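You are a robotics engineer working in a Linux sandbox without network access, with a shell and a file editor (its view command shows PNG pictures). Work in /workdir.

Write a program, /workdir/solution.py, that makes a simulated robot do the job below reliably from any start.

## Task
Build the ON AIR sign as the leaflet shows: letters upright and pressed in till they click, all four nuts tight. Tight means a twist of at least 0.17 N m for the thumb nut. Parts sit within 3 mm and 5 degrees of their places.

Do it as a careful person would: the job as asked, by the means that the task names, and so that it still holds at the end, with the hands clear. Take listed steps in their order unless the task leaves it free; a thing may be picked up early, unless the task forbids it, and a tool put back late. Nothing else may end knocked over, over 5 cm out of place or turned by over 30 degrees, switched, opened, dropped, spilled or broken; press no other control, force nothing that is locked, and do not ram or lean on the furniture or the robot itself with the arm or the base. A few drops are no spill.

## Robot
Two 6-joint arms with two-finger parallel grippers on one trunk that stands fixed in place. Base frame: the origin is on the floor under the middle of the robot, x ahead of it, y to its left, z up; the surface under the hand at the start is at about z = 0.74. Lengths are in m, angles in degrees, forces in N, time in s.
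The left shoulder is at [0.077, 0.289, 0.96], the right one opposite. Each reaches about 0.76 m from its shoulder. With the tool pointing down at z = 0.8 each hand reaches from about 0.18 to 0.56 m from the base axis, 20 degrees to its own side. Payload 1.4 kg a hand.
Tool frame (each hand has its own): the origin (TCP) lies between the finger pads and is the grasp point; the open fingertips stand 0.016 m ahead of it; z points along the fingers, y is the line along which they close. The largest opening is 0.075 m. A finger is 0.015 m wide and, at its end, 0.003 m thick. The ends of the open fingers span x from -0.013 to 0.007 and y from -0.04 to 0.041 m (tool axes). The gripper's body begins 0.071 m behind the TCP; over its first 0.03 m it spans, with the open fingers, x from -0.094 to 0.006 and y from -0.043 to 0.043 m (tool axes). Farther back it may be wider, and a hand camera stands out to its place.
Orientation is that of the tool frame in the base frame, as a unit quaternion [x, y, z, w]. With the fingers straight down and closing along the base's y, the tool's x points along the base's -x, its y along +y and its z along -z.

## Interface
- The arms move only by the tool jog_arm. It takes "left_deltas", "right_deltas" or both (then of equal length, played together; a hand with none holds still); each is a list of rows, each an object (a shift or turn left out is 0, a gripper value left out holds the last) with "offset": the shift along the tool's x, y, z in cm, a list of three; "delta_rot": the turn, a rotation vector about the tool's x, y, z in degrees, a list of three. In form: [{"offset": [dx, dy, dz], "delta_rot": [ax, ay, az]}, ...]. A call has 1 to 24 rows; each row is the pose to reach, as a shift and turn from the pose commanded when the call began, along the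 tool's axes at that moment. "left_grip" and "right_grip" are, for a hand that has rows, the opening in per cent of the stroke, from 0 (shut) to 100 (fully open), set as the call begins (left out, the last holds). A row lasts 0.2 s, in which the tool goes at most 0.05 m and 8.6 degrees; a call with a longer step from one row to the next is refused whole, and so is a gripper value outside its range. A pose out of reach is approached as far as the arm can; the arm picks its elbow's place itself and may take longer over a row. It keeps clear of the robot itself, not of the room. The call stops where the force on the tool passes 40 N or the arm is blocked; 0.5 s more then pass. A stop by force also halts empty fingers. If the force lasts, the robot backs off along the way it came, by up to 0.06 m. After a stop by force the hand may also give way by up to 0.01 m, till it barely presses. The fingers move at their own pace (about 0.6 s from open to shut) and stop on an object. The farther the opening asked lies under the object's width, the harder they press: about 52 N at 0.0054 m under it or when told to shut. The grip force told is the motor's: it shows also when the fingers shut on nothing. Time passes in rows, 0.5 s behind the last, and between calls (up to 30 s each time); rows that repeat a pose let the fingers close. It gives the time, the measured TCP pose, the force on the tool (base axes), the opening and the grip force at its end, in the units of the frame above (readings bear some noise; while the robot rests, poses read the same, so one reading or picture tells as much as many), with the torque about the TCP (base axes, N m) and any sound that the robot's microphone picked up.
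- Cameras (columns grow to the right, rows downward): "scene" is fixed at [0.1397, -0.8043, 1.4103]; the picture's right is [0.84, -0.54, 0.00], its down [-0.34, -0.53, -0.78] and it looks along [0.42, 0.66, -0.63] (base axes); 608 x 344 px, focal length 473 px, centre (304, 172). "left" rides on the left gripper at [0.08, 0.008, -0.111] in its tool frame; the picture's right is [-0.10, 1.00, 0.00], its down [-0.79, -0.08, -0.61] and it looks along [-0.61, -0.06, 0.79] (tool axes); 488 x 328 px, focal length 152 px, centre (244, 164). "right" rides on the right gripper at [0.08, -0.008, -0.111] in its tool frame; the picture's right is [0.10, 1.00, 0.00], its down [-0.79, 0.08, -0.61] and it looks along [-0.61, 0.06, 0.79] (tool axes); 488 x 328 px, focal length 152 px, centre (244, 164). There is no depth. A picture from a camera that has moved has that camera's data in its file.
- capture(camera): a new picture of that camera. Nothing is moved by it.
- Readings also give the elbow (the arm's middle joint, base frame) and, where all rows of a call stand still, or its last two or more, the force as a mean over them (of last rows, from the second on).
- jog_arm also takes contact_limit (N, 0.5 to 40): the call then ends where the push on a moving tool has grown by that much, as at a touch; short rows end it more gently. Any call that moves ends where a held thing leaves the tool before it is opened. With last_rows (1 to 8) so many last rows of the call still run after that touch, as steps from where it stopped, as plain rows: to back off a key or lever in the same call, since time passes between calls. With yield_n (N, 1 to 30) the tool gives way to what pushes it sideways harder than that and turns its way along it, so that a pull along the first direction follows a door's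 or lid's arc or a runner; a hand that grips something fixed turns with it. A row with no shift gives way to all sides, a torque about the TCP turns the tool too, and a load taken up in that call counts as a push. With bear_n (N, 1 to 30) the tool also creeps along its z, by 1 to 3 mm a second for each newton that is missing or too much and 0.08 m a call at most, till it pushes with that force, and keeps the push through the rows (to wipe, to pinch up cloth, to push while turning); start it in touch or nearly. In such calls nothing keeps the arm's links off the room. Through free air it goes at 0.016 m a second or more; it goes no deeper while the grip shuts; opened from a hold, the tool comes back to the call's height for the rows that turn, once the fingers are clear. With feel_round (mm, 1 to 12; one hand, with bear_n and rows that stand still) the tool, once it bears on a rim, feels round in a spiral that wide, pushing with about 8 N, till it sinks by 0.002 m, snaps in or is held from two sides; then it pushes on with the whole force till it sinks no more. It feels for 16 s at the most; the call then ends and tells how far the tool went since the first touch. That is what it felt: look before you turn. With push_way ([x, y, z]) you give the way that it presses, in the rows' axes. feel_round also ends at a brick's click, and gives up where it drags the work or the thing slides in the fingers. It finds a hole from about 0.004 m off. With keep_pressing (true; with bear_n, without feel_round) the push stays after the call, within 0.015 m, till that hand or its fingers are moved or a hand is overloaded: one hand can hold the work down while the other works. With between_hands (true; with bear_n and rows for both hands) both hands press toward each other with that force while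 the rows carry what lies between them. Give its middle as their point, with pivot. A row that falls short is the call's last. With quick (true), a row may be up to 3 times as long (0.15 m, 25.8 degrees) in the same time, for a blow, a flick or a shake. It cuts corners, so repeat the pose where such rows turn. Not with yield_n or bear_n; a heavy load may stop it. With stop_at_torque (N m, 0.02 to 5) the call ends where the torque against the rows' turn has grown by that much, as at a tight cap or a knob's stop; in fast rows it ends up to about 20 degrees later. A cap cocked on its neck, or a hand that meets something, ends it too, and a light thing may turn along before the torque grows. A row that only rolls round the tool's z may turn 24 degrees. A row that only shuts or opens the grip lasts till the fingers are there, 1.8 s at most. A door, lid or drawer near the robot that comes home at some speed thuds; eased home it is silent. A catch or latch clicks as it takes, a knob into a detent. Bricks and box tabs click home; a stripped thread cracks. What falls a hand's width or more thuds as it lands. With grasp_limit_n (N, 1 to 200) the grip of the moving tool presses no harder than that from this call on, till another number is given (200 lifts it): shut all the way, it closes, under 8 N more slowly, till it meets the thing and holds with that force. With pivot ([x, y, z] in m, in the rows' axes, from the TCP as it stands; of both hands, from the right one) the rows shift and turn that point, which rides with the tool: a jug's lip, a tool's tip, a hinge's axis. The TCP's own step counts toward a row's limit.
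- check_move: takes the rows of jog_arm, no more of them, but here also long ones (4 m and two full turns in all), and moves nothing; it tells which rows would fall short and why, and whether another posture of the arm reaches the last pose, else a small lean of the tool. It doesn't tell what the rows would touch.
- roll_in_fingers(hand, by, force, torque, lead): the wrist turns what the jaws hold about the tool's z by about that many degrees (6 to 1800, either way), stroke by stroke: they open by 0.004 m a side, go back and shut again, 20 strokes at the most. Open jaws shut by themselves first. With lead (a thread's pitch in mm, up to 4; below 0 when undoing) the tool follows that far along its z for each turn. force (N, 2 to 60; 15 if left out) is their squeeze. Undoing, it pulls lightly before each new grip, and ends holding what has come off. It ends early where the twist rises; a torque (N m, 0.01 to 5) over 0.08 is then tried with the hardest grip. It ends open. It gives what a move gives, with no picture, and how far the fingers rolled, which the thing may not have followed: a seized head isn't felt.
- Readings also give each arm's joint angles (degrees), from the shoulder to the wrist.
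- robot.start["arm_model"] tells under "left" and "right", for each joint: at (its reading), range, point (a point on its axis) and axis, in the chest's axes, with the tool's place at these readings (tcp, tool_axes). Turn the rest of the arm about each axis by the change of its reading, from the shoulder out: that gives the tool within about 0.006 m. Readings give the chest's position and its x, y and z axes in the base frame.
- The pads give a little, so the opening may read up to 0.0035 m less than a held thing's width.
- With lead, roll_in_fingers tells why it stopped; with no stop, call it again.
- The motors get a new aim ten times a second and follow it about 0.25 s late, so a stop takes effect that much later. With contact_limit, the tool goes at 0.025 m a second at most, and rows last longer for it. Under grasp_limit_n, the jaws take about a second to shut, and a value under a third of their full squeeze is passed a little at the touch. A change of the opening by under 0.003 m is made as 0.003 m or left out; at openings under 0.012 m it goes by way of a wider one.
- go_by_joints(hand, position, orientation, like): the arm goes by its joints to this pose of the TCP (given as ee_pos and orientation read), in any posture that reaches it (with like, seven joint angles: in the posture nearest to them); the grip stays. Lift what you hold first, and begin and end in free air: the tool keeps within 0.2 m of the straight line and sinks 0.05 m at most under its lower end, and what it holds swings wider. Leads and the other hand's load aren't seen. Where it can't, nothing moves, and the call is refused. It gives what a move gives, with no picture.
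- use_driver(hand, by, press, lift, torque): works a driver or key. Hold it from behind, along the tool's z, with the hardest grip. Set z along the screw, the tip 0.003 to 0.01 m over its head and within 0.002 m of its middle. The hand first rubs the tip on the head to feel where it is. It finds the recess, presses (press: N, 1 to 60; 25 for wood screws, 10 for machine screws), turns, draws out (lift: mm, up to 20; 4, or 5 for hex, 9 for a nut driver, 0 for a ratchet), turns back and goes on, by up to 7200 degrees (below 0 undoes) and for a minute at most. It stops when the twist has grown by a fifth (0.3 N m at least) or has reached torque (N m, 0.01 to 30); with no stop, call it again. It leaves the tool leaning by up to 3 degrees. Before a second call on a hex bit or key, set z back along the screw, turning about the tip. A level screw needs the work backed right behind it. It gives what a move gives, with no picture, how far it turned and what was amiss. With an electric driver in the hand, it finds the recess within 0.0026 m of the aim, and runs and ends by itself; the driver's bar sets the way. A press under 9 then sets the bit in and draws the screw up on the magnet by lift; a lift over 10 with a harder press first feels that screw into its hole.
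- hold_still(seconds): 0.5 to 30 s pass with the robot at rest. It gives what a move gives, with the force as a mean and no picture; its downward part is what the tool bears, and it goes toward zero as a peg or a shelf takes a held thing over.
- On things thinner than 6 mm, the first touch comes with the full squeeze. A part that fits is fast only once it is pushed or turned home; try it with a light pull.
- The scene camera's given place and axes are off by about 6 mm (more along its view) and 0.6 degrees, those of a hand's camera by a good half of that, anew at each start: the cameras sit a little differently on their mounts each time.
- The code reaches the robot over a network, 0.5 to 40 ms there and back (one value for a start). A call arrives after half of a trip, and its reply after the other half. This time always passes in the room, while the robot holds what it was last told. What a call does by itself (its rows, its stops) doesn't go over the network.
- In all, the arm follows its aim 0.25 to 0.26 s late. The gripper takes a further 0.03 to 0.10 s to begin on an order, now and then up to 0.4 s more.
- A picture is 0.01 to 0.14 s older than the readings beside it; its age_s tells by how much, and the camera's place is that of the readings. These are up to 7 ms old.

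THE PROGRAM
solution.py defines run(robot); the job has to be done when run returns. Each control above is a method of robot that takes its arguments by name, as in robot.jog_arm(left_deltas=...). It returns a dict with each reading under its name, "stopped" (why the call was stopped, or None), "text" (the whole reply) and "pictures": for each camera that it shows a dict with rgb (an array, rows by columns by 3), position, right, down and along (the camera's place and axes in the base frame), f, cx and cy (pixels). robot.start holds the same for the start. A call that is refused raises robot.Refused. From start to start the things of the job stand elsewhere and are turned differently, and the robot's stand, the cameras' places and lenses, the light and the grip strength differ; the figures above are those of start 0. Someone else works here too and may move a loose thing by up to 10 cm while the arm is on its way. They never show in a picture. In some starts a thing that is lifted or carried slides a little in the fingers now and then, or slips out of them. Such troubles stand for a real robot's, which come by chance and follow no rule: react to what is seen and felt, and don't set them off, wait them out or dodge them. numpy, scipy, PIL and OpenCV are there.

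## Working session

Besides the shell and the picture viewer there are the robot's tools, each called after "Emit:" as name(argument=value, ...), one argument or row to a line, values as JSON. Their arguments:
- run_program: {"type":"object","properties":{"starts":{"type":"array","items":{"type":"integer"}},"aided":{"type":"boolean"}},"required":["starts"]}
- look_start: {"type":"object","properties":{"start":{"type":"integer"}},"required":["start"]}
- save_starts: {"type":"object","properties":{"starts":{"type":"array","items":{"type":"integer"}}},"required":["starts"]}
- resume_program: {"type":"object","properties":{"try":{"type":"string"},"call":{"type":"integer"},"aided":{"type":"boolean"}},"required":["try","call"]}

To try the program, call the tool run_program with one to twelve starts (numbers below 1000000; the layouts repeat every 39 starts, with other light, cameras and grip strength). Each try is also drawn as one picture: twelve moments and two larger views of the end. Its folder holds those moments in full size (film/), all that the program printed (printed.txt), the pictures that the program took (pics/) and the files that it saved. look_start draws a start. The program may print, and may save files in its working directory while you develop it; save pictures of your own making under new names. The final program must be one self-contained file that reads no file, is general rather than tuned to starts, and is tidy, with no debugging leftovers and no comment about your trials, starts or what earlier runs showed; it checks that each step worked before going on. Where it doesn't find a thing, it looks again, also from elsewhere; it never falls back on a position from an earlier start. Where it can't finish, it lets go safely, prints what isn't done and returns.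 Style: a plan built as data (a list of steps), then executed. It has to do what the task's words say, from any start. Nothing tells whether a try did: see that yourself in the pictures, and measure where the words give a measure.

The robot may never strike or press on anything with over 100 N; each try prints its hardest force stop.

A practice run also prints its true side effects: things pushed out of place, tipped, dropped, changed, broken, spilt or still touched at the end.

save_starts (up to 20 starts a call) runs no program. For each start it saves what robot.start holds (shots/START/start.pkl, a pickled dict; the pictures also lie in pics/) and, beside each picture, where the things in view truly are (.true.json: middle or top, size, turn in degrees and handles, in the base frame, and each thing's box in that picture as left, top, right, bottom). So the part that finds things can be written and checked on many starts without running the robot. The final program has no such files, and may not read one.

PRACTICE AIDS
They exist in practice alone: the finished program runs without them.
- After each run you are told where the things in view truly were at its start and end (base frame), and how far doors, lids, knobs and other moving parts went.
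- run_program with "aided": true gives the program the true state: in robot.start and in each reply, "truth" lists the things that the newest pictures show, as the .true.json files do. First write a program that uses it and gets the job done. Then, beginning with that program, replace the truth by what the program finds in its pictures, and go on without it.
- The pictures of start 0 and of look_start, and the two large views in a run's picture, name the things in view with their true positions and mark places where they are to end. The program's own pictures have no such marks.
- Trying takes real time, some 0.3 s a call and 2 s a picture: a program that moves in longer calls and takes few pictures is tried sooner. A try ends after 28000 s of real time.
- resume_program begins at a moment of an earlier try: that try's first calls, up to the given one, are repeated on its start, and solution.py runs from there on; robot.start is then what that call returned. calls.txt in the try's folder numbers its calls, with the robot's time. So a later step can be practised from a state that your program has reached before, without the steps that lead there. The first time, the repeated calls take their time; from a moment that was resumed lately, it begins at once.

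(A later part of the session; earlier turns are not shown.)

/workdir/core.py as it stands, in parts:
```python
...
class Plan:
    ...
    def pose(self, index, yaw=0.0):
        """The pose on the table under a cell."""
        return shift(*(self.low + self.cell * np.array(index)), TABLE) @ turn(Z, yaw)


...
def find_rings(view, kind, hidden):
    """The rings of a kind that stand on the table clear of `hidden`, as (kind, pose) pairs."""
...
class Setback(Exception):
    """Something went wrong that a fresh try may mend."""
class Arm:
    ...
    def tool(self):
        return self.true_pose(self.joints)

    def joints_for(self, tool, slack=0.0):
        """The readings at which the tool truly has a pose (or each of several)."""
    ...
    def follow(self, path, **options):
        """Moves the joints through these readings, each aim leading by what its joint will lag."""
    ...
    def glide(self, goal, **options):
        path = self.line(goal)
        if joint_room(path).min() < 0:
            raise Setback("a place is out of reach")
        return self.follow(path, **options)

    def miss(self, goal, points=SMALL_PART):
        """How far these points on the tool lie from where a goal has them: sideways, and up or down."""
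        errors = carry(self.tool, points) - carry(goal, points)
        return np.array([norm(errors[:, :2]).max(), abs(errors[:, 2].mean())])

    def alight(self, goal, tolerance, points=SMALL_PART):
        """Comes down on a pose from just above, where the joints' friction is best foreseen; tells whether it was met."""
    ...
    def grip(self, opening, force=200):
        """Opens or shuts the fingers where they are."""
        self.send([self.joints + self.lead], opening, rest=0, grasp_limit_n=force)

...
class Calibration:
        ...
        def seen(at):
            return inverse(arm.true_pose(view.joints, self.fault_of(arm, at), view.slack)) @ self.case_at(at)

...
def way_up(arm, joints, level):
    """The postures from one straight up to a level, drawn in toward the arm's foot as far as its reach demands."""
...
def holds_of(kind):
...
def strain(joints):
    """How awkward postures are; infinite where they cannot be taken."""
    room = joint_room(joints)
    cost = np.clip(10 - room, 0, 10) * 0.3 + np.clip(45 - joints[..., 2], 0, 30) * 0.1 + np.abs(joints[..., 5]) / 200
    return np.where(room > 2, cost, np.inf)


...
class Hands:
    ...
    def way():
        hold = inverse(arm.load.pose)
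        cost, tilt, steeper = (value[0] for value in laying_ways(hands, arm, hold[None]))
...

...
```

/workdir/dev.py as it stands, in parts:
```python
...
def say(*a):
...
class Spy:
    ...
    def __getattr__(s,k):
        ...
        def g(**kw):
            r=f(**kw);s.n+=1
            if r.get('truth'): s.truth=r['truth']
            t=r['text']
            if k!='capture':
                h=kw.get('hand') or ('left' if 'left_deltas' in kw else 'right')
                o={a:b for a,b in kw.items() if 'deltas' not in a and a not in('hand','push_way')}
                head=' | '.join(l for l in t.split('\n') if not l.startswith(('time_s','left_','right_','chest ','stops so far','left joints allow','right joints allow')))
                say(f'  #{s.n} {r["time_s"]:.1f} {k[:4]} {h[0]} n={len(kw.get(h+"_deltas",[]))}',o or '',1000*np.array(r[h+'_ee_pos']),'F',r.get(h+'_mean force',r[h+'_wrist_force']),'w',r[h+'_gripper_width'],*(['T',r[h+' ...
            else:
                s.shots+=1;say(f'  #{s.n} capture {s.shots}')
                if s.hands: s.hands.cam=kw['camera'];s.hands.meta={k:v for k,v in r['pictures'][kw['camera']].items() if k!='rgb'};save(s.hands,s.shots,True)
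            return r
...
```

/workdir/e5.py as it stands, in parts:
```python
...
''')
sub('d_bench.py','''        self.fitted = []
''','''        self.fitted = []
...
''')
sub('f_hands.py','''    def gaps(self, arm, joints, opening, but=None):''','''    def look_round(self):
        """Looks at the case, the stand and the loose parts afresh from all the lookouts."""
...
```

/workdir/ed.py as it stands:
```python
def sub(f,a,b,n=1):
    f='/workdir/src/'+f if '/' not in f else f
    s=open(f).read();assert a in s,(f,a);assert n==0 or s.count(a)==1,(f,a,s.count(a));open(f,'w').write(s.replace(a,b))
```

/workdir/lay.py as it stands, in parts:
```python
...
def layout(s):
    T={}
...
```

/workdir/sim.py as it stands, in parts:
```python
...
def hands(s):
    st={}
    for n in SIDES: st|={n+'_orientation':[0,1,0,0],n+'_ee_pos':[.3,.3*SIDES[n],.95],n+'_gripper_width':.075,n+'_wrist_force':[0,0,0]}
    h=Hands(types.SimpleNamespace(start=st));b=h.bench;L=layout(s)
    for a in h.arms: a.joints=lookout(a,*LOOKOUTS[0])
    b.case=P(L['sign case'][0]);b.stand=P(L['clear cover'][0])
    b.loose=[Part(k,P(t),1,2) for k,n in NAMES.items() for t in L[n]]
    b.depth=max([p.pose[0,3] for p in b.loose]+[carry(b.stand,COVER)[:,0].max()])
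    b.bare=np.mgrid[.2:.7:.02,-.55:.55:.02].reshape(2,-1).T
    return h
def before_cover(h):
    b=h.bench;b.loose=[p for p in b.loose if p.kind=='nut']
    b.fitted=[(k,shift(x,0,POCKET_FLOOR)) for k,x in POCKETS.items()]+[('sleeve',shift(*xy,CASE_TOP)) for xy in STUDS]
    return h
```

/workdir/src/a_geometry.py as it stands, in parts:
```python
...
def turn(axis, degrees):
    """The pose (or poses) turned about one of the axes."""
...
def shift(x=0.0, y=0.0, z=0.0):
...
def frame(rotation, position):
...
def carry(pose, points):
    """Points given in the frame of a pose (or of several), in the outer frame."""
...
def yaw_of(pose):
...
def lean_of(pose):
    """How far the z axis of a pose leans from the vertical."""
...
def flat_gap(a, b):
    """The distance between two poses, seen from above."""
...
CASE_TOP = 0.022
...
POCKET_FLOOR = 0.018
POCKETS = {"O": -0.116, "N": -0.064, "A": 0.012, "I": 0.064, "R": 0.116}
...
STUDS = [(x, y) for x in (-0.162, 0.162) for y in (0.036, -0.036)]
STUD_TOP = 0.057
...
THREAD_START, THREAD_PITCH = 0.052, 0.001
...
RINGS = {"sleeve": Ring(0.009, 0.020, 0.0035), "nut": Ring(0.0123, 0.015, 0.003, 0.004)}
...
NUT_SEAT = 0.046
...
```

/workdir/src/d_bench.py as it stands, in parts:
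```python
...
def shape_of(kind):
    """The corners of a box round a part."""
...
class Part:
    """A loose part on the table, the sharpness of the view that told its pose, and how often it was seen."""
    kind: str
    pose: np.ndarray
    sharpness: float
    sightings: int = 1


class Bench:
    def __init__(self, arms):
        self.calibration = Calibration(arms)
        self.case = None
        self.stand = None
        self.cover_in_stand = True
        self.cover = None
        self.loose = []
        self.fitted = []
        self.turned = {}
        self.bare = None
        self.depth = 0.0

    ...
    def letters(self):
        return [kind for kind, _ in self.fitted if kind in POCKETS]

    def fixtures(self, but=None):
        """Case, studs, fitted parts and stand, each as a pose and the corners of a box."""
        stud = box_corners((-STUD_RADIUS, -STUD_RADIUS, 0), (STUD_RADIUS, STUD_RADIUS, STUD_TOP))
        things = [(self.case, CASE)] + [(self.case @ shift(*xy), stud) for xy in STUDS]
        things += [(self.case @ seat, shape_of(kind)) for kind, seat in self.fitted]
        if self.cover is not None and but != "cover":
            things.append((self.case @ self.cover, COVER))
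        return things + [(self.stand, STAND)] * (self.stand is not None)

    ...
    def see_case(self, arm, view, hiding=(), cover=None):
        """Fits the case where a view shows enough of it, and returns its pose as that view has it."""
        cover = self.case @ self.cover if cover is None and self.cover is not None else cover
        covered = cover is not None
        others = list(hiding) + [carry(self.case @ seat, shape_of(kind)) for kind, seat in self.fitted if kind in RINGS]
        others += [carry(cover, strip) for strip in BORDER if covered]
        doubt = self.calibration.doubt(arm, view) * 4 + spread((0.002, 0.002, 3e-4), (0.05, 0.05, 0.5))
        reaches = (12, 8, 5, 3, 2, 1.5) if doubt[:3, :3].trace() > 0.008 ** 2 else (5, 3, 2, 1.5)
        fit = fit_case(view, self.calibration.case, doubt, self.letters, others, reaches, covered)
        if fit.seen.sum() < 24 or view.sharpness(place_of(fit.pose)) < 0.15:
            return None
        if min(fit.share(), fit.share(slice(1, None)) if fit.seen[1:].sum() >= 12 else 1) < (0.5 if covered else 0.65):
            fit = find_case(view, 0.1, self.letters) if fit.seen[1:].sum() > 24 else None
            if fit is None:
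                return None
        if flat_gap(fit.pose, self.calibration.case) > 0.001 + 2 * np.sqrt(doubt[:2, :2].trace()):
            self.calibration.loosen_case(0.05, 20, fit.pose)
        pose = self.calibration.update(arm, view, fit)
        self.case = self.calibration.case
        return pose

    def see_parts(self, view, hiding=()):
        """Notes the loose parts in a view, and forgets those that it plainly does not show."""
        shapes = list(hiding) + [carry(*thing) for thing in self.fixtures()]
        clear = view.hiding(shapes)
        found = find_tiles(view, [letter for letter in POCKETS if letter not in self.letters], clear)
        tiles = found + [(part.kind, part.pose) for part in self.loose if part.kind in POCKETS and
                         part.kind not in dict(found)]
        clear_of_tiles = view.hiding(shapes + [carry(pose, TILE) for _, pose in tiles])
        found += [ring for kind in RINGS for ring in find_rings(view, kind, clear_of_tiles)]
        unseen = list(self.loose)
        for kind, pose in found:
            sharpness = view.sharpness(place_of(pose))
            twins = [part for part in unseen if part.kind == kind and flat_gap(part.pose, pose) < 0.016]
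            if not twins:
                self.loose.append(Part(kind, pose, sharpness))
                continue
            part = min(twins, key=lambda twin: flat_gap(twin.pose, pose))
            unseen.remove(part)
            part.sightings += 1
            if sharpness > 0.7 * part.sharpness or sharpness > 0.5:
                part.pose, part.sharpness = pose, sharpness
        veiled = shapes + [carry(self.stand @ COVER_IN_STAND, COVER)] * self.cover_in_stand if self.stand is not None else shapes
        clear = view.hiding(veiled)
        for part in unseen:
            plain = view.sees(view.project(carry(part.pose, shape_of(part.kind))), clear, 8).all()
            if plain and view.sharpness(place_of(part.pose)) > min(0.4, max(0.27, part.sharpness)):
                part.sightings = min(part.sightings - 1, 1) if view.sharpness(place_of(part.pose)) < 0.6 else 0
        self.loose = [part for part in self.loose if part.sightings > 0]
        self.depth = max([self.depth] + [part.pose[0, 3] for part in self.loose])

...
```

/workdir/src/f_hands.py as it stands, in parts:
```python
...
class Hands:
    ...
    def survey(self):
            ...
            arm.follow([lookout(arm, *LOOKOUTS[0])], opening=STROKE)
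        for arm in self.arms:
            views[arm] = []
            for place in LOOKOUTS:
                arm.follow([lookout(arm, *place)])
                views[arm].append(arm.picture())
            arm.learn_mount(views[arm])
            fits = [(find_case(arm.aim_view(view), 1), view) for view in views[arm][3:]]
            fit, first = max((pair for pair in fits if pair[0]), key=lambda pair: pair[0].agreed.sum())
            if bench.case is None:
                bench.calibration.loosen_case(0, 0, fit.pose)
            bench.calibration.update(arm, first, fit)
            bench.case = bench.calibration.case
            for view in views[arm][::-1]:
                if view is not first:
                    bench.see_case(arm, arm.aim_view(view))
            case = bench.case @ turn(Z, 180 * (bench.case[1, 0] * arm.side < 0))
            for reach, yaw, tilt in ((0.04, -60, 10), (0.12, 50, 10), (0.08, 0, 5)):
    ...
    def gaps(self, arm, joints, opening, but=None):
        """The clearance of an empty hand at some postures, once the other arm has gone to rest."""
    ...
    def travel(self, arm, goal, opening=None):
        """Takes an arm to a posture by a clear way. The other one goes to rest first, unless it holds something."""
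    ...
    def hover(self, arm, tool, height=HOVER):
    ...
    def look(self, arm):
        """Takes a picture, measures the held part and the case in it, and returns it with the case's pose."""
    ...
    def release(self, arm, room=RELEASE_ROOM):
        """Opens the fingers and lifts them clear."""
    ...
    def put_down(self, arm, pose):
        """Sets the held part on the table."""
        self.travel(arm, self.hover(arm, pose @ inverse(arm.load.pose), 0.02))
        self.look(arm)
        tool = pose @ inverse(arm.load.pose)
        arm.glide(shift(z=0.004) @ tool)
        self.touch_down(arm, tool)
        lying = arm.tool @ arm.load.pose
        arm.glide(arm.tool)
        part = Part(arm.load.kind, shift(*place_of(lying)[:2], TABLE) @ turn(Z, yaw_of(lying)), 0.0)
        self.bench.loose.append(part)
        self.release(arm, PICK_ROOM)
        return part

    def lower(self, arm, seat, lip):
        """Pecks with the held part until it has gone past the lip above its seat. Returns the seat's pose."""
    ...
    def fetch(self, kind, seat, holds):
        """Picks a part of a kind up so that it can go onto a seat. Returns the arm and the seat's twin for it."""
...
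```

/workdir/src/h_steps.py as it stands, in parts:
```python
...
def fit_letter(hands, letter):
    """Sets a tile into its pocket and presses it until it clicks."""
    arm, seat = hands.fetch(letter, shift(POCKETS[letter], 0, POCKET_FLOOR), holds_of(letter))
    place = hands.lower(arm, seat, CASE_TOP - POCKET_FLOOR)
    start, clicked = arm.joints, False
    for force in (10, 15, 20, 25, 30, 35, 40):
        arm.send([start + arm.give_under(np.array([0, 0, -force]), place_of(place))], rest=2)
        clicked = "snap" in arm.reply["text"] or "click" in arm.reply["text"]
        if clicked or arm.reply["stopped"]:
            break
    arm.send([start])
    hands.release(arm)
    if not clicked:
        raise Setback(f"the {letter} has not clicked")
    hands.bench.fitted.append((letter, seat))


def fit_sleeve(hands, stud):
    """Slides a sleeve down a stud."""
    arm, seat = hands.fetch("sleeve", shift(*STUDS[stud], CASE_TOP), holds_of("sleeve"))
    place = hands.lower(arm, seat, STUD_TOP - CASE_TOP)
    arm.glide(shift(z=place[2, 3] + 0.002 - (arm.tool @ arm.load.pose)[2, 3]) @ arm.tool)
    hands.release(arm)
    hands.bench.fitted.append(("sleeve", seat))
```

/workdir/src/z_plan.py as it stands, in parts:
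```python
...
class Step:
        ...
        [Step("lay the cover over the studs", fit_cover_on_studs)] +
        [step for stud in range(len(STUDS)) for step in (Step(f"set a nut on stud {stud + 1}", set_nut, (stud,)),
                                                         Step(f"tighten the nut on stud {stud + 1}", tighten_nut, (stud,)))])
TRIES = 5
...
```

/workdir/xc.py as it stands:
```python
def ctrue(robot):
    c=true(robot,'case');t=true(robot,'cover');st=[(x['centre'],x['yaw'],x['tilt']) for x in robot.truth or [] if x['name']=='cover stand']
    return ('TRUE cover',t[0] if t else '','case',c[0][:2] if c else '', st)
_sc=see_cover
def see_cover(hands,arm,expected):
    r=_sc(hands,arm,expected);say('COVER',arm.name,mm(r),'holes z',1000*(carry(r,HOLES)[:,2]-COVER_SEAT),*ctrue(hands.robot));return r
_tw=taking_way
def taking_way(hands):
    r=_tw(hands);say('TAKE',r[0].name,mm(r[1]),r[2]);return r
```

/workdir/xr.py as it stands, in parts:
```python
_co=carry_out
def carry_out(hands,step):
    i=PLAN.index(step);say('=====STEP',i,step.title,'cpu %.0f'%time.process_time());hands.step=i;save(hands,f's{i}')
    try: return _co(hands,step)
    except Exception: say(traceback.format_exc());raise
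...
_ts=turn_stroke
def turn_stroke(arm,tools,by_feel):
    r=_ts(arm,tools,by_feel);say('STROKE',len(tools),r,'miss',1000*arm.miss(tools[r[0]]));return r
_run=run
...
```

```bash
cd /workdir; python3 - <<'EOF'
s=open('dev.py').read()
s=s.replace("""*(['T',r[h+'_ft_torque']] if k!='jog_arm' or 'stop_at_torque' in kw else [])""","""'T',r[h+'_ft_torque'][2]""")
open('dev.py','w').write(s)
s=open('xr.py').read()
s=s.replace("'cpu %.0f'%time.process_time()","'cpu %.0f'%time.process_time(),'real %.0f'%(time.time()-T0),'sim',max(a.reply['time_s'] for a in hands.arms)").replace("_co=carry_out","T0=time.time();_co=carry_out")
open('xr.py','w').write(s)
EOF
R=runs/051_start4; ls -l --time-style=full-iso $R/ck/s1[1-4].pkl $R/ck/r*.pkl $R/solution.py | cut -c30-; grep -B22 "STEP 13" $R/log.txt | cut -c1-150
python3 - <<'EOF'
from lay import layout
import numpy as np
P=np.array([t['centre'] for s in range(39) for k,v in layout(s).items() for t in v if 'tile' in k or 'nut' in k or 'sleeve' in k]);print(P.min(0),P.max(0))
EOF
```

```text
18 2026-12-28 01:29:58.264690698 +0000 runs/051_start4/ck/r880.pkl
37 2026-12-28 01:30:24.368959025 +0000 runs/051_start4/ck/r908.pkl
34 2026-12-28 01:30:49.848525066 +0000 runs/051_start4/ck/r934.pkl
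56 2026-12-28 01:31:15.766316751 +0000 runs/051_start4/ck/r960.pkl
34 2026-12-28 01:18:18.368603008 +0000 runs/051_start4/ck/s11.pkl
37 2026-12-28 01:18:38.818653309 +0000 runs/051_start4/ck/s12.pkl
44 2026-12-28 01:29:27.415116469 +0000 runs/051_start4/ck/s13.pkl
18 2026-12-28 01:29:58.123393099 +0000 runs/051_start4/ck/s14.pkl
24 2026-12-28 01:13:30.618120969 +0000 runs/051_start4/solution.py
  #826 1235.0 jog_ l n=4  [406.4 209.8 823.7] F [-0.9, -0.7, -0.9] w 0.0363 
  #827 1236.1 jog_ l n=3  [402.3 208.5 811.2] F [0.1, -0.4, 0.6] w 0.0363 
  #828 1237.2 jog_ l n=3  [403.5 208.7 809.2] F [-2.0, 0.5, 0.1] w 0.0363 
  #829 1238.1 jog_ l n=1 {'grasp_limit_n': 200, 'left_grip': 0.0} [402. 209. 809.] F [-0.8, 0.04, 0.56] w 0.0237 
  #830 1239.8 jog_ l n=6  [401.9 209.2 808.5] F [-1.87, -0.07, 0.74] w 0.0237 
  #831 1241.1 jog_ l n=4  [402.4 210.1 807.9] F [-1.84, 0.51, 1.88] w 0.0232 
  #832 1242.6 jog_ l n=5  [402.9 210.5 808. ] F [-2.38, 0.61, 1.8] w 0.0223 
STROKE 7 (6, 0.11) miss [1.69 0.39]
  #833 1243.3 jog_ l n=1 {'grasp_limit_n': 200, 'left_grip': 48.800000000000004} [403.8 209.2 807. ] F [-1.73, 0.43, 0.87] w 0.0363 
  #834 1245.4 jog_ l n=8  [405.8 207.  805.2] F [0.6, -0.1, -0.4] w 0.0363 
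  #835 1246.5 jog_ l n=3  [401.  209.9 806.9] F [2.1, -1.0, -1.1] w 0.0363 
  #836 1247.4 jog_ l n=1 {'grasp_limit_n': 200, 'left_grip': 0.0} [401.5 210.3 807.1] F [0.86, -0.44, -0.37] w 0.0234 
  #837 1249.1 jog_ l n=6  [402.  209.8 806.7] F [-2.3, -0.59, -0.06] w 0.0237 
STROKE 7 (3, 0.37) miss [2.13 1.09]
  #838 1250.0 jog_ l n=1 {'grasp_limit_n': 200, 'left_grip': 48.800000000000004} [402.8 209.5 807.3] F [-1.36, 0.01, -0.24] w 0.0367 
  #839 1251.5 jog_ l n=5  [404.5 208.8 809.7] F [0.1, -0.1, -0.3] w 0.0367 
  #840 1252.6 jog_ l n=3  [403.3 209.2 808.5] F [-0.6, 0.1, 0.4] w 0.0367 
  #841 1253.5 jog_ l n=1 {'grasp_limit_n': 200, 'left_grip': 0.0} [402.5 209.2 808.6] F [-1.02, 0.05, 1.0] w 0.023 
  #842 1255.2 jog_ l n=6  [402.2 208.5 807.8] F [-1.51, -1.06, 1.03] w 0.0232 
STROKE 7 (3, 0.46) miss [1.76 0.02]
  #843 1256.1 jog_ l n=1 {'grasp_limit_n': 200, 'left_grip': 48.800000000000004} [400.7 208.1 807.9] F [-1.32, -0.24, 0.35] w 0.0363 
  #844 1257.6 jog_ l n=5  [402.7 208.2 838.1] F [-0.4, 0.4, -1.6] w 0.0363 
=====STEP 13 set a nut on stud 2 cpu 4
[ 0.185 -0.586  0.747] [0.785 0.523 0.75 ]
```

```bash
cd /workdir; cat > src/i_nuts.py <<'EOF'


# ---------------------------------------------------------------------------------------------
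# The thumb nuts: set on a stud's plain tip, run down stroke by stroke, then twisted tight
# ---------------------------------------------------------------------------------------------

STROKE_STEP = 7.2
TURNING_OPENING = 2 * RINGS["nut"].radius + 0.012
FREE_TURN = 360 * (THREAD_START - NUT_SEAT) / THREAD_PITCH
RUNNING_GRIP = 20
SNUG, TIGHT = 0.12, 0.28


def turning_way(hands, nut):
    """The arm that can best turn a nut on its stud, and its tool's poses along one stroke in the case's frame."""
    yaws, ways = np.arange(180, -180, -STROKE_STEP), []
    for arm, hold in itertools.product(hands.arms, holds_of("nut")):
        tools = nut.pose @ shift(z=-hold.lift) @ turn(Z, yaws) @ hold.pose
        joints = arm.joints_for(hands.bench.case @ tools)
        costs = strain(joints)
        reached = np.isfinite(costs)
        if reached.any():
            costs[reached] += np.where(hands.gaps(arm, joints[reached], TURNING_OPENING, nut) > 0.002, 0, np.inf)
        for steps in range(4, 21, 2):
            spans = (np.arange(len(yaws))[:, None] + np.arange(steps + 1)) % len(yaws)
            worst = costs[spans].max(axis=1)
            ways.append((worst.min() + len(yaws) / steps + abs(hold.pitch) / 5, arm, tools[spans[worst.argmin()]]))
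    cost, *way = min(ways, key=lambda way: way[0])
    if not np.isfinite(cost):
        raise Setback("the nut cannot be turned where it is")
    return way


def turn_stroke(arm, tools, twists, by_feel):
    """Turns the gripped nut along a stroke, by feel in short steps if it may seat, and notes the twists
    on it. Returns the number of steps that were made."""
    path, made = arm.joints_for(shift(z=-0.0007) @ tools[1:]), 0
    while made < len(path) and (not made or twists[-1] < TIGHT):
        ahead = path[made:made + (len(path) if not by_feel else 2 if max(twists) < SNUG else 1)]
        if not arm.follow(ahead, rest=1 + by_feel):
            raise Setback("the fingers were stopped while turning the nut")
        made += len(ahead)
        twists.append(arm.twist)
    return made


def tighten_nut(hands, nut, free_turn):
    """Turns a nut, after `free_turn` degrees by feel, until it has twice borne the twist that makes it tight."""
    arm, stroke = turning_way(hands, nut)
    hands.travel(arm, hands.hover(arm, hands.bench.case @ stroke[0], 0.025), TURNING_OPENING)
    tools, turned, twists, firm = hands.look(arm)[1] @ stroke, 0.0, [0.0], 0
    arm.glide(tools[0])
    while turned < 1.5 * FREE_TURN:
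        if (arm.miss(tools[0]) > 0.003).any() and not arm.alight(tools[0], (0.002, 0.002)):
            raise Setback("the fingers do not come round the nut")
        by_feel = turned + STROKE_STEP * len(tools) > free_turn or max(twists) > SNUG
        arm.grip(0, 200 if by_feel else RUNNING_GRIP)
        if abs(arm.opening - 2 * RINGS["nut"].radius) > 0.005:
            hands.bench.fitted.remove(nut)
            raise Setback("there is no nut between the fingers")
        made = turn_stroke(arm, tools, twists, by_feel)
        turned += STROKE_STEP * made
        firm = firm + 1 if twists[-1] >= TIGHT else 0
        arm.grip(TURNING_OPENING)
        if firm == 2:
            return arm.follow(way_up(arm, arm.joints, arm.tool[2, 3] + 0.03))
        arm.follow(arm.joints_for(tools[made - 1::-1]))
    raise Setback("the nut does not get tight")


def fit_nut(hands, stud):
    """Sets a nut on a stud, unless one is there already, and tightens it."""
    seat = shift(*STUDS[stud], THREAD_START)
    nut, free_turn = hands.bench.fitted_at("nut", seat), 0.0
    if nut is None:
        arm, seat = hands.fetch("nut", seat, holds_of("nut"))
        hands.lower(arm, seat, STUD_TOP - THREAD_START)
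        hands.release(arm)
        nut, free_turn = Part("nut", seat), 0.95 * FREE_TURN
        hands.bench.fitted.append(nut)
    tighten_nut(hands, nut, free_turn)
EOF
cat > e6.py <<'EOF'
from ed import sub
sub('d_bench.py','''    """A loose part on the table, the sharpness of the view that told its pose, and how often it was seen."""
    kind: str
    pose: np.ndarray
    sharpness: float
''','''    """A part, the sharpness of the view that told its pose, and how often it was seen. A fitted part's
    pose is in the case's frame."""
    kind: str
    pose: np.ndarray
    sharpness: float = 0.0
''')
sub('d_bench.py','''        self.turned = {}
''','')
sub('d_bench.py','''        return [kind for kind, _ in self.fitted if kind in POCKETS]
''','''        return [part.kind for part in self.fitted if part.kind in POCKETS]

    def fitted_at(self, kind, seat):
        return next((part for part in self.fitted if part.kind == kind and flat_gap(part.pose, seat) < 0.01), None)
''')
sub('d_bench.py','''[(self.case @ seat, shape_of(kind)) for kind, seat in self.fitted]''','''[(self.case @ part.pose, shape_of(part.kind)) for part in self.fitted if part is not but]''')
sub('d_bench.py','''[carry(self.case @ seat, shape_of(kind)) for kind, seat in self.fitted if kind in RINGS]''','''[carry(self.case @ part.pose, shape_of(part.kind)) for part in self.fitted if part.kind in RINGS]''')
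sub('d_bench.py','''        found += [ring for kind in RINGS for ring in find_rings(view, kind, clear_of_tiles)]
''','''        wanted = [kind for kind in RINGS if sum(part.kind == kind for part in self.fitted) < len(STUDS)]
        found += [ring for kind in wanted for ring in find_rings(view, kind, clear_of_tiles)]
''')
sub('d_bench.py','''[part.pose[0, 3] for part in self.loose])''','''[part.pose[0, 3] for part in self.loose if part.sightings > 1])''')
sub('h_steps.py','fitted.append((letter, seat))','fitted.append(Part(letter, seat))')
sub('h_steps.py','fitted.append(("sleeve", seat))','fitted.append(Part("sleeve", seat))')
sub('f_hands.py','turn(Z, yaw_of(lying)), 0.0)','turn(Z, yaw_of(lying)))')
sub('z_plan.py','''        [step for stud in range(len(STUDS)) for step in (Step(f"set a nut on stud {stud + 1}", set_nut, (stud,)),
                                                         Step(f"tighten the nut on stud {stud + 1}", tighten_nut, (stud,)))])''','''        [Step(f"tighten a nut on stud {stud + 1}", fit_nut, (stud,)) for stud in range(len(STUDS))])''')
sub('f_hands.py','''            fit, first = max((pair for pair in fits if pair[0]), key=lambda pair: pair[0].agreed.sum())
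''','''            if not any(fit for fit, _ in fits):
                raise Setback("the case is not to be seen")
            fit, first = max((pair for pair in fits if pair[0]), key=lambda pair: pair[0].agreed.sum())
''')
s=open('sim.py').read()
s=s.replace("b.fitted=[(k,shift(x,0,POCKET_FLOOR)) for k,x in POCKETS.items()]+[('sleeve',shift(*xy,CASE_TOP))","b.fitted=[Part(k,shift(x,0,POCKET_FLOOR)) for k,x in POCKETS.items()]+[Part('sleeve',shift(*xy,CASE_TOP))")
open('sim.py','w').write(s)
s=open('xr.py').read()
s=s.replace("""def turn_stroke(arm,tools,by_feel):
    r=_ts(arm,tools,by_feel);say('STROKE',len(tools),r,'miss',1000*arm.miss(tools[r[0]]));return r""","""def turn_stroke(arm,tools,twists,by_feel):
    n=len(twists);r=_ts(arm,tools,twists,by_feel);say('STROKE',len(tools),r,twists[n:],'miss',1000*arm.miss(tools[r]));return r""")
open('xr.py','w').write(s)
EOF
python3 e6.py
cat > xs.py <<'EOF'
_tn=tighten_nut
def tighten_nut(hands,nut,free_turn):
    a,t=turning_way(hands,nut);say('TURNING',a.name,len(t),'pitch %.0f'%(180-lean_of(t[0])))
    if lean_of(t[0])<178: _tn(hands,nut,free_turn)
EOF
python3 build.py dev.py xc.py xr.py xs.py
cat > n2.py <<'EOF'
from sim import *
for s in range(39):
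    h=before_cover(hands(s));b=h.bench;b.cover=shift(z=.0445);b.cover_in_stand=False
    b.fitted+=[Part('nut',shift(*xy,THREAD_START)) for xy in STUDS];out=[]
    for nut in b.fitted[-4:]:
        a,t=turning_way(h,nut);out.append((a.name[0],len(t)-1,round(180-lean_of(t[0]))))
    if any(o[1]<20 or o[2] for o in out): print(s,out)
EOF
python3 n2.py
```

```text
Traceback (most recent call last):
  File "/workdir/n2.py", line 3, in <module>
    h=before_cover(hands(s));b=h.bench;b.cover=shift(z=.0445);b.cover_in_stand=False
                   ~~~~~^^^
  File "/workdir/sim.py", line 11, in hands
    h=Hands(types.SimpleNamespace(start=st));b=h.bench;L=layout(s)
  File "/workdir/core.py", line 1245, in __init__
    self.arms = [Arm(robot, name) for name in SIDES]
                 ~~~^^^^^^^^^^^^^
  File "/workdir/core.py", line 729, in __init__
    self.note(robot.start)
    ~~~~~~~~~^^^^^^^^^^^^^
  File "/workdir/core.py", line 737, in note
    self.twist = reply[self.name + "_ft_torque"][Z]
                 ~~~~~^^^^^^^^^^^^^^^^^^^^^^^^^^
KeyError: 'left_ft_torque'
```

Emit:
run_program(
  starts=[2,3,6,21],
  aided=true,
)

```text
start 2: the program ran to its end; ended at 405 s after 261 calls; force stops 0; side effects: none; picture: runs/052_start2/film.png
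truly, at the start (base frame, m): sign case middle [0.357, -0.099, 0.768], turned -91.0 degrees; spacer sleeve middle [0.252, 0.036, 0.75], turned 129.0 degrees; spacer sleeve middle [0.264, -0.202, 0.75], turned 138.0 degrees; spacer sleeve middle [0.193, -0.105, 0.75], turned 35.0 degrees; spacer sleeve middle [0.379, -0.425, 0.75], turned 100.0 degrees; clear cover middle [0.462, -0.104, 0.802], turned -88.0 degrees; red letter tile middle [0.44, 0.135, 0.749], turned 80.0 degrees; orange letter tile middle [0.27, 0.259, 0.749], turned 10.0 degrees; yellow letter tile middle [0.455, 0.251, 0.749], turned -43.0 degrees; green letter tile middle [0.343, 0.355, 0.749], turned -18.0 degrees; blue letter tile middle [0.241, 0.161, 0.749], turned -20.0 degrees; thumb nut middle [0.365, -0.369, 0.747], turned 90.0 degrees; thumb nut middle [0.442, -0.441, 0.747], turned -174.0 degrees; thumb nut middle [0.531, 0.001, 0.747], turned -157.0 degrees; thumb nut middle [0.298, -0.387, 0.747], turned 173.0 degrees; cover stand middle [0.462, -0.104, 0.752], turned -88.0 degrees
truly, at the end (base frame, m): sign case middle [0.357, -0.099, 0.768], turned -91.0 degrees; spacer sleeve middle [0.252, 0.036, 0.75], turned 129.0 degrees; spacer sleeve middle [0.264, -0.202, 0.75], turned 138.0 degrees; spacer sleeve middle [0.193, -0.105, 0.75], turned 35.0 degrees; spacer sleeve middle [0.379, -0.425, 0.75], turned 100.0 degrees; clear cover middle [0.462, -0.104, 0.802], turned -88.0 degrees; red letter tile middle [0.36, 0.017, 0.766], turned -91.0 degrees; orange letter tile middle [0.358, -0.035, 0.766], turned -91.0 degrees; yellow letter tile middle [0.356, -0.11, 0.767], turned -91.0 degrees; green letter tile middle [0.343, 0.355, 0.749], turned -18.0 degrees; blue letter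 tile middle [0.241, 0.161, 0.749], turned -20.0 degrees; thumb nut middle [0.365, -0.369, 0.747], turned 90.0 degrees; thumb nut middle [0.442, -0.441, 0.747], turned -174.0 degrees; thumb nut middle [0.531, 0.001, 0.747], turned -157.0 degrees; thumb nut middle [0.298, -0.387, 0.747], turned 173.0 degrees; cover stand middle [0.462, -0.104, 0.752], turned -88.0 degrees
Setback (press in the letter A): the A has not clicked
Setback (press in the letter A): no A is to be seen
Setback (press in the letter A): no A is to be seen
Setback (press in the letter A): no A is to be seen
Setback (press in the letter A): no A is to be seen
Not done: press in the letter A; press in the letter I; press in the letter R; put a sleeve on stud 1; put a sleeve on stud 2; put a sleeve on stud 3; put a sleeve on stud 4; lay the cover over the studs; tighten a nut on stud 1; tighten a nut on stud 2; tighten a nut on stud 3; tighten a nut on stud 4

start 3: the program ran to its end; ended at 272 s after 156 calls; force stops 0; side effects: none; picture: runs/052_start3/film.png
truly, at the start (base frame, m): sign case middle [0.423, -0.025, 0.768], turned -91.0 degrees; spacer sleeve middle [0.233, -0.291, 0.75], turned -80.0 degrees; spacer sleeve middle [0.261, 0.003, 0.75], turned -177.0 degrees; spacer sleeve middle [0.286, -0.18, 0.75], turned 30.0 degrees; spacer sleeve middle [0.468, -0.377, 0.75], turned -15.0 degrees; clear cover middle [0.525, 0.0, 0.802], turned -90.0 degrees; red letter tile middle [0.35, 0.224, 0.749], turned -48.0 degrees; orange letter tile middle [0.583, 0.276, 0.749], turned 84.0 degrees; yellow letter tile middle [0.369, 0.372, 0.749], turned -163.0 degrees; green letter tile middle [0.314, 0.05, 0.749], turned -165.0 degrees; blue letter tile middle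 [0.302, 0.137, 0.749], turned 29.0 degrees; thumb nut middle [0.595, 0.055, 0.747], turned -147.0 degrees; thumb nut middle [0.317, -0.021, 0.747], turned 33.0 degrees; thumb nut middle [0.377, -0.357, 0.747], turned -171.0 degrees; thumb nut middle [0.51, -0.27, 0.747], turned 73.0 degrees; cover stand middle [0.525, 0.0, 0.752], turned -90.0 degrees
truly, at the end (base frame, m): sign case middle [0.423, -0.025, 0.768], turned -91.0 degrees; spacer sleeve middle [0.233, -0.291, 0.75], turned -80.0 degrees; spacer sleeve middle [0.261, 0.003, 0.75], turned -177.0 degrees; spacer sleeve middle [0.286, -0.18, 0.75], turned 30.0 degrees; spacer sleeve middle [0.468, -0.377, 0.75], turned -15.0 degrees; clear cover middle [0.525, 0.0, 0.802], turned -90.0 degrees; red letter tile middle [0.425, 0.091, 0.767], turned -91.0 degrees; orange letter tile middle [0.583, 0.276, 0.749], turned 84.0 degrees; yellow letter tile middle [0.369, 0.372, 0.749], turned -163.0 degrees; green letter tile middle [0.314, 0.05, 0.749], turned -165.0 degrees; blue letter tile middle [0.302, 0.137, 0.749], turned 29.0 degrees; thumb nut middle [0.595, 0.055, 0.747], turned -147.0 degrees; thumb nut middle [0.317, -0.021, 0.747], turned 33.0 degrees; thumb nut middle [0.377, -0.357, 0.747], turned -171.0 degrees; thumb nut middle [0.51, -0.27, 0.747], turned 73.0 degrees
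Setback (press in the letter O): the arm was stopped on its way
Setback (press in the letter O): no O is to be seen
Setback (press in the letter O): no O is to be seen
Setback (press in the letter O): no O is to be seen
Setback (press in the letter O): no O is to be seen
Not done: press in the letter O; press in the letter N; press in the letter A; press in the letter I; press in the letter R; put a sleeve on stud 1; put a sleeve on stud 2; put a sleeve on stud 3; put a sleeve on stud 4; lay the cover over the studs; tighten a nut on stud 1; tighten a nut on stud 2; tighten a nut on stud 3; tighten a nut on stud 4

start 6: the program ran to its end; ended at 421 s after 282 calls; force stops 0; side effects: none; picture: runs/052_start6/film.png
truly, at the start (base frame, m): sign case middle [0.453, -0.069, 0.768], turned 90.0 degrees; spacer sleeve middle [0.545, -0.456, 0.75], turned 99.0 degrees; spacer sleeve middle [0.4, -0.367, 0.75], turned 163.0 degrees; spacer sleeve middle [0.696, -0.186, 0.75], turned -4.0 degrees; spacer sleeve middle [0.583, -0.366, 0.75], turned -130.0 degrees; clear cover middle [0.651, 0.046, 0.802], turned -87.0 degrees; red letter tile middle [0.667, 0.309, 0.749], turned -179.0 degrees; orange letter tile middle [0.447, 0.434, 0.749], turned -59.0 degrees; yellow letter tile middle [0.355, 0.187, 0.749], turned 156.0 degrees; green letter tile middle [0.469, 0.267, 0.749], turned 146.0 degrees; blue letter tile middle [0.358, 0.296, 0.749], turned 66.0 degrees; thumb nut middle [0.541, -0.315, 0.747], turned 63.0 degrees; thumb nut middle [0.447, -0.301, 0.747], turned 137.0 degrees; thumb nut middle [0.59, -0.221, 0.747], turned -22.0 degrees; thumb nut middle [0.701, -0.134, 0.747], turned -140.0 degrees; cover stand middle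 [0.651, 0.046, 0.752], turned -87.0 degrees
truly, at the end (base frame, m): sign case middle [0.453, -0.069, 0.768], turned 90.0 degrees; spacer sleeve middle [0.545, -0.456, 0.75], turned 99.0 degrees; spacer sleeve middle [0.4, -0.367, 0.75], turned 163.0 degrees; spacer sleeve middle [0.696, -0.186, 0.75], turned -4.0 degrees; spacer sleeve middle [0.583, -0.366, 0.75], turned -130.0 degrees; clear cover middle [0.651, 0.046, 0.802], turned -87.0 degrees; red letter tile middle [0.344, -0.175, 0.75], turned 90.0 degrees; orange letter tile middle [0.447, 0.434, 0.749], turned -59.0 degrees; yellow letter tile middle [0.355, 0.187, 0.749], turned 156.0 degrees; green letter tile middle [0.469, 0.267, 0.749], turned 146.0 degrees; blue letter tile middle [0.358, 0.296, 0.749], turned 66.0 degrees; thumb nut middle [0.541, -0.315, 0.747], turned 63.0 degrees; thumb nut middle [0.447, -0.301, 0.747], turned 137.0 degrees; thumb nut middle [0.59, -0.221, 0.747], turned -22.0 degrees; thumb nut middle [0.701, -0.134, 0.747], turned -140.0 degrees
Setback (press in the letter O): the O is not where it was
Setback (press in the letter O): the O is not where it was
Setback (press in the letter O): the O is not where it was
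Setback (press in the letter O): the O is not where it was
Setback (press in the letter O): the O does not go onto its place
Not done: press in the letter O; press in the letter N; press in the letter A; press in the letter I; press in the letter R; put a sleeve on stud 1; put a sleeve on stud 2; put a sleeve on stud 3; put a sleeve on stud 4; lay the cover over the studs; tighten a nut on stud 1; tighten a nut on stud 2; tighten a nut on stud 3; tighten a nut on stud 4

start 21: the program ran to its end; ended at 725 s after 546 calls; force stops 0; side effects: none; picture: runs/052_start21/film.png
truly, at the start (base frame, m): sign case middle [0.525, 0.054, 0.768], turned -90.0 degrees; spacer sleeve middle [0.524, -0.168, 0.75], turned 24.0 degrees; spacer sleeve middle [0.35, -0.171, 0.75], turned 48.0 degrees; spacer sleeve middle [0.668, -0.238, 0.75], turned 23.0 degrees; spacer sleeve middle [0.384, -0.024, 0.75], turned 43.0 degrees; clear cover middle [0.653, 0.049, 0.802], turned -75.0 degrees; red letter tile middle [0.418, 0.438, 0.749], turned -31.0 degrees; orange letter tile middle [0.637, 0.359, 0.749], turned 158.0 degrees; yellow letter tile middle [0.407, 0.089, 0.749], turned -62.0 degrees; green letter tile middle [0.52, 0.337, 0.749], turned 53.0 degrees; blue letter tile middle [0.386, 0.241, 0.749], turned 142.0 degrees; thumb nut middle [0.521, -0.219, 0.747], turned -156.0 degrees; thumb nut middle [0.434, -0.29, 0.747], turned -105.0 degrees; thumb nut middle [0.422, -0.099, 0.747], turned 88.0 degrees; thumb nut middle [0.515, -0.286, 0.747], turned -61.0 degrees; cover stand middle [0.653, 0.049, 0.752], turned -75.0 degrees
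truly, at the end (base frame, m): sign case middle [0.525, 0.054, 0.768], turned -90.0 degrees; spacer sleeve middle [0.524, -0.168, 0.75], turned 24.0 degrees; spacer sleeve middle [0.35, -0.171, 0.75], turned 48.0 degrees; spacer sleeve middle [0.668, -0.238, 0.75], turned 23.0 degrees; spacer sleeve middle [0.384, -0.024, 0.75], turned 43.0 degrees; clear cover middle [0.653, 0.049, 0.802], turned -75.0 degrees; red letter tile middle [0.524, 0.17, 0.766], turned -89.0 degrees; orange letter tile middle [0.525, 0.118, 0.766], turned 90.0 degrees; yellow letter tile middle [0.525, 0.042, 0.766], turned -90.0 degrees; green letter tile middle [0.529, -0.01, 0.768], turned -91.0 degrees; blue letter tile middle [0.386, 0.241, 0.749], turned 142.0 degrees; thumb nut middle [0.521, -0.219, 0.747], turned -156.0 degrees; thumb nut middle [0.434, -0.29, 0.747], turned -105.0 degrees; thumb nut middle [0.422, -0.099, 0.747], turned 88.0 degrees; thumb nut middle [0.515, -0.286, 0.747], turned -61.0 degrees
Setback (press in the letter N): the N does not go onto its place
Setback (press in the letter I): the I does not go onto its place
Setback (press in the letter I): the I has not clicked
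Setback (press in the letter I): no I is to be seen
Setback (press in the letter I): no I is to be seen
Setback (press in the letter I): no I is to be seen
Not done: press in the letter I; press in the letter R; put a sleeve on stud 1; put a sleeve on stud 2; put a sleeve on stud 3; put a sleeve on stud 4; lay the cover over the studs; tighten a nut on stud 1; tighten a nut on stud 2; tighten a nut on stud 3; tighten a nut on stud 4
```

```bash
cd /workdir; cat > st.sh <<'EOF'
#!/bin/bash
# st.sh N : step summary of the last N runs
for R in $(ls -d runs/* | tail -${1:-1}); do echo "## $R $(stat -c %y $R/solution.py | cut -c12-19) .. $(stat -c %y $R/log.txt | cut -c12-19)"; grep "=====\|SETBACK\|RELAY_WAY\|DRAG_WAY\|TAKE\|TURNING\|Error\|stopped\|thud\|crack" $R/log.txt | grep -v "RELAY_WAY" | sed 's/=====STEP \([0-9]*\) .*cpu [0-9]* real \([0-9]*\) sim \([0-9]*\).*/[\1 \2s]/; s/ jog_.*stopped/ stopped/; s/; the commanded.*//; s/carry_out //g' | tr -s ' ' | cut -c1-170 | tr '\n' ' '; echo; done
EOF
chmod +x st.sh; ./st.sh 4
```

```text
## runs/052_start2 01:34:03 .. 01:38:49
[0 0s] [1 67s] [2 101s] [3 132s]  #153 221.6 stopped in row 3 (left hand): the arm was blocked (hand on something outside) SETBACK the A has not clicked < run run fit_letter SETBACK no A is to be seen < run fit_letter fetch SETBACK no A is to be seen < run fit_letter fetch SETBACK no A is to be seen < run fit_letter fetch SETBACK no A is to be seen < run fit_letter fetch 
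## runs/052_start21 01:34:02 .. 01:42:13
[0 0s] [1 67s] [2 103s] SETBACK the N does not go onto its place < fit_letter g lower [3 241s] [4 261s] SETBACK the I does not go onto its place < fit_letter g lower  #464 587.5 stopped in row 3 (right hand): the arm was blocked SETBACK the I has not clicked < run run fit_letter SETBACK no I is to be seen < run fit_letter fetch SETBACK no I is to be seen < run fit_letter fetch SETBACK no I is to be seen < run fit_letter fetch 
## runs/052_start3 01:34:02 .. 01:37:25
[0 0s] [1 66s]  #51 93.2 stopped in row 15 (left hand): the held thing left the tool SETBACK the arm was stopped on its way < fit_letter g lower travel go SETBACK no O is to be seen < run fit_letter fetch SETBACK no O is to be seen < run fit_letter fetch SETBACK no O is to be seen < run fit_letter fetch SETBACK no O is to be seen < run fit_letter fetch 
## runs/052_start6 01:34:03 .. 01:38:58
[0 0s] [1 67s] SETBACK the O is not where it was < fit_letter fetch g pick find SETBACK the O is not where it was < fit_letter fetch g pick find SETBACK the O is not where it was < fit_letter fetch g pick find SETBACK the O is not where it was < fit_letter fetch g pick find SETBACK the O does not go onto its place < fit_letter g lower 
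```

```bash
cd /workdir; sed -i "s/n+'_wrist_force':\[0,0,0\]}/n+'_wrist_force':[0,0,0],n+'_ft_torque':[0,0,0]}/" sim.py; python3 n2.py
cat > sl.sh <<'EOF'
#!/bin/bash
# sl.sh run from to : log between two calls
R=$(ls -d runs/$1* | tail -1)
awk -v a=$2 -v b=$3 '/^  #/{n=substr($1,2)+0} n>=a&&n<=b' $R/log.txt | sed "s/{'grasp_limit_n': \([0-9]*\), '[a-z]*_grip': \([0-9]*\)[^}]*}/G\1,\2/; s/ jog_//; s/; the commanded.*//; s/carry_out //g; s/ T [-0-9.]*//; s/([0-9.]*s)//" | tr -s ' ' | awk '/capture/{printf "(pic %s) ",$3;next}{print}' | cut -c1-${4:-200}
EOF
chmod +x sl.sh; ./sl.sh 052_start2 132 156;  ./sl.sh 052_start3 41 53
```

```text
0 [('l', 16, 17), ('l', 20, 0), ('r', 20, 5), ('r', 20, 0)]
13 [('l', 16, 25), ('l', 20, 5), ('r', 20, 5), ('r', 20, 0)]
14 [('l', 20, 10), ('l', 20, 0), ('r', 20, 0), ('r', 20, 0)]
17 [('l', 20, 0), ('l', 20, 0), ('r', 20, 10), ('r', 20, 0)]
20 [('l', 20, 5), ('l', 20, 0), ('r', 20, 5), ('r', 20, 0)]
21 [('l', 20, 5), ('l', 20, 0), ('r', 16, 17), ('r', 20, 0)]
25 [('r', 20, 0), ('r', 20, 0), ('l', 20, 0), ('l', 20, 5)]
26 [('l', 16, 17), ('l', 20, 0), ('r', 20, 0), ('r', 20, 0)]
33 [('l', 20, 5), ('l', 20, 0), ('r', 20, 0), ('r', 20, 0)]
37 [('l', 20, 5), ('l', 20, 0), ('r', 20, 0), ('r', 20, 0)]
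38 [('l', 20, 5), ('l', 20, 0), ('r', 20, 0), ('r', 20, 0)]
 #132 185.0 l n=3 [520.2 121.6 802.1] F [0.9, -0.8, -0.9] w 0.0509 
(pic 33) LOOK case [-0.76 0.47 0.07 0.03] held N [12.8 0. 24.22] in case [-64.2 -3.81 35.47] lean 1.1 true [-62.04 -3.3 33. ] 1 
 #134 186.2 l n=3 [523.9 120.7 800.6] F [2.5, 0.2, -1.1] w 0.0509 
 #135 187.4 l n=3 [523.9 121.7 795.4] F [-0.1, -0.6, 0.6] w 0.0509 
 #136 188.9 l n=5 [523.5 120.4 787.3] F [-3.89, 1.09, 1.94] w 0.0509 
 #137 190.0 l n=3 [520.3 120.7 802.1] F [-2.1, 0.8, -1.5] w 0.0509 
(pic 34) LOOK case [ 1.36 -0.45 0.29 -0.17] held N [13.3 -0. 23.92] in case [-66.34 -2.86 35.26] lean 1.0 true [-63.02 -2.5 33. ] 2 
 #139 191.3 l n=3 [525.2 119.4 803. ] F [1.9, 0.3, -0.6] w 0.0509 
 #140 192.4 l n=3 [522.9 118.8 795.4] F [0.7, 0.5, 0.6] w 0.0509 
 #141 193.5 l n=3 [522.8 118. 806.1] F [-0.3, 0.3, -0.5] w 0.0509 
(pic 35) LOOK case [ 0.43 -0.12 -0.03 -0.11] held N [13.25 -0. 23.95] in case [-63.77 0.34 39.62] lean 0.1 true [-61. 0.58 37. ] 2 
 #143 194.8 l n=3 [522.8 118. 798.3] F [-0.4, 0.5, 0.2] w 0.0509 
 #144 195.9 l n=3 [521.9 118.4 792.3] F [0.2, 0.2, 0.5] w 0.0509 
 #145 197.2 l n=4 [522.4 118.5 787.2] F [-3.17, 0.79, 2.15] w 0.0509 
 #146 198.3 l n=3 [520.3 120.7 803.5] F [-0.1, 0.6, 0.5] w 0.0509 
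(pic 36) LOOK case [-0.81 0.69 0.2 0.06] held N [13.26 -0. 23.94] in case [-64.54 -3.43 36.78] lean 0.9 true [-62.05 -3.22 35. ] 2 
 #148 199.6 l n=3 [526.1 119. 803. ] F [1.7, -0.4, -0.8] w 0.0509 
 #149 200.7 l n=3 [523.7 121.7 792.8] F [-1.3, 0.2, -0.1] w 0.0509 
 #150 202.1 l n=4 [523.1 119.2 787. ] F [-0.67, 0.88, 3.71] w 0.0509 
 #151 203.2 l n=3 [518.8 122.1 802.6] F [-0.2, -0.1, 0.0] w 0.0509 
(pic 37) LOOK case [ 0.12 -0.05 0.22 -0.07] held N [13.17 0. 24. ] in case [-66.23 -4.69 35.83] lean 0.8 true [-64.05 -4.33 34. ] 2 
 #153 204.4 l n=3 [528.7 116.7 807.2] F [-1.7, 1.1, 0.8] w 0.0509 
 #154 205.8 l n=4 [520. 118.9 789.3] F [-0.7, 0.7, -0.1] w 0.0509 
 #155 206.9 l n=3 [523.5 120.5 804.1] F [2.7, -0.8, -0.7] w 0.0509 
(pic 38) LOOK case [-1.24 0.78 0.37 0.18] held N [13.21 -0. 23.97] in case [-64.05 0.06 37.07] lean 0.4 true [-60.99 0.89 35. ] 2 
 #41 77.2 l n=1 G200,93 [270.4 420.3 929.1] F [0.44, -0.15, -0.05] w 0.07 
 #42 79.8 l n=10 [345.3 222.7 798.6] F [-0.17, -0.07, 0.69] w 0.07 
(pic 19) LOOK 
 #44 82.4 l n=7 [348.8 223.6 763.6] F [1.1, -0.3, 0.1] w 0.07 
 #45 83.9 l n=5 [350. 224.4 755.2] F [-1.74, -1.05, 5.85] w 0.0698 
TOUCH_DOWN rise 1.2 
 #46 85.2 l n=4 [351.6 224.7 778.2] F [-0.5, -0.4, -1.2] w 0.07 
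 #47 86.4 l n=3 [349.1 225.6 766.1] F [0.2, -0.3, 1.4] w 0.07 
 #48 87.5 l n=3 [351.5 223.7 763.8] F [-1.8, 1.1, 0.1] w 0.07 
 #49 88.8 l n=1 G35,0 [353.4 223. 763.9] F [-0.68, 0.21, 0.61] w 0.0512 
(pic 20) LOOK held O [ 1.87 -0.2 25.24] in case [-249.5 -74.61 0.98] lean 0.7 true [-249.23 -76.99 0. ] 0 
PICK ('left', 'O', 0, 0.052, array([-1.87, -0.2 , -0.74, -0.05, -0.63, 0.09])) 
 #51 93.2 l n=15 [425. 90.5 803.4] F [-2.4, 1.9, -0.2] w 0.0159 stopped in row 15 (left hand): the held thing left the tool
SETBACK the arm was stopped on its way < fit_letter g lower travel go
CHECKPOINT r51 51
 #52 97.0 l n=16 [269.8 419.9 929.4] F [1.27, 0.77, 0.53] w 0.0 
 #53 98.3 l n=4 [273.3 419.7 930.7] F [-0.05, -0.42, -0.74] w 0.0 
```

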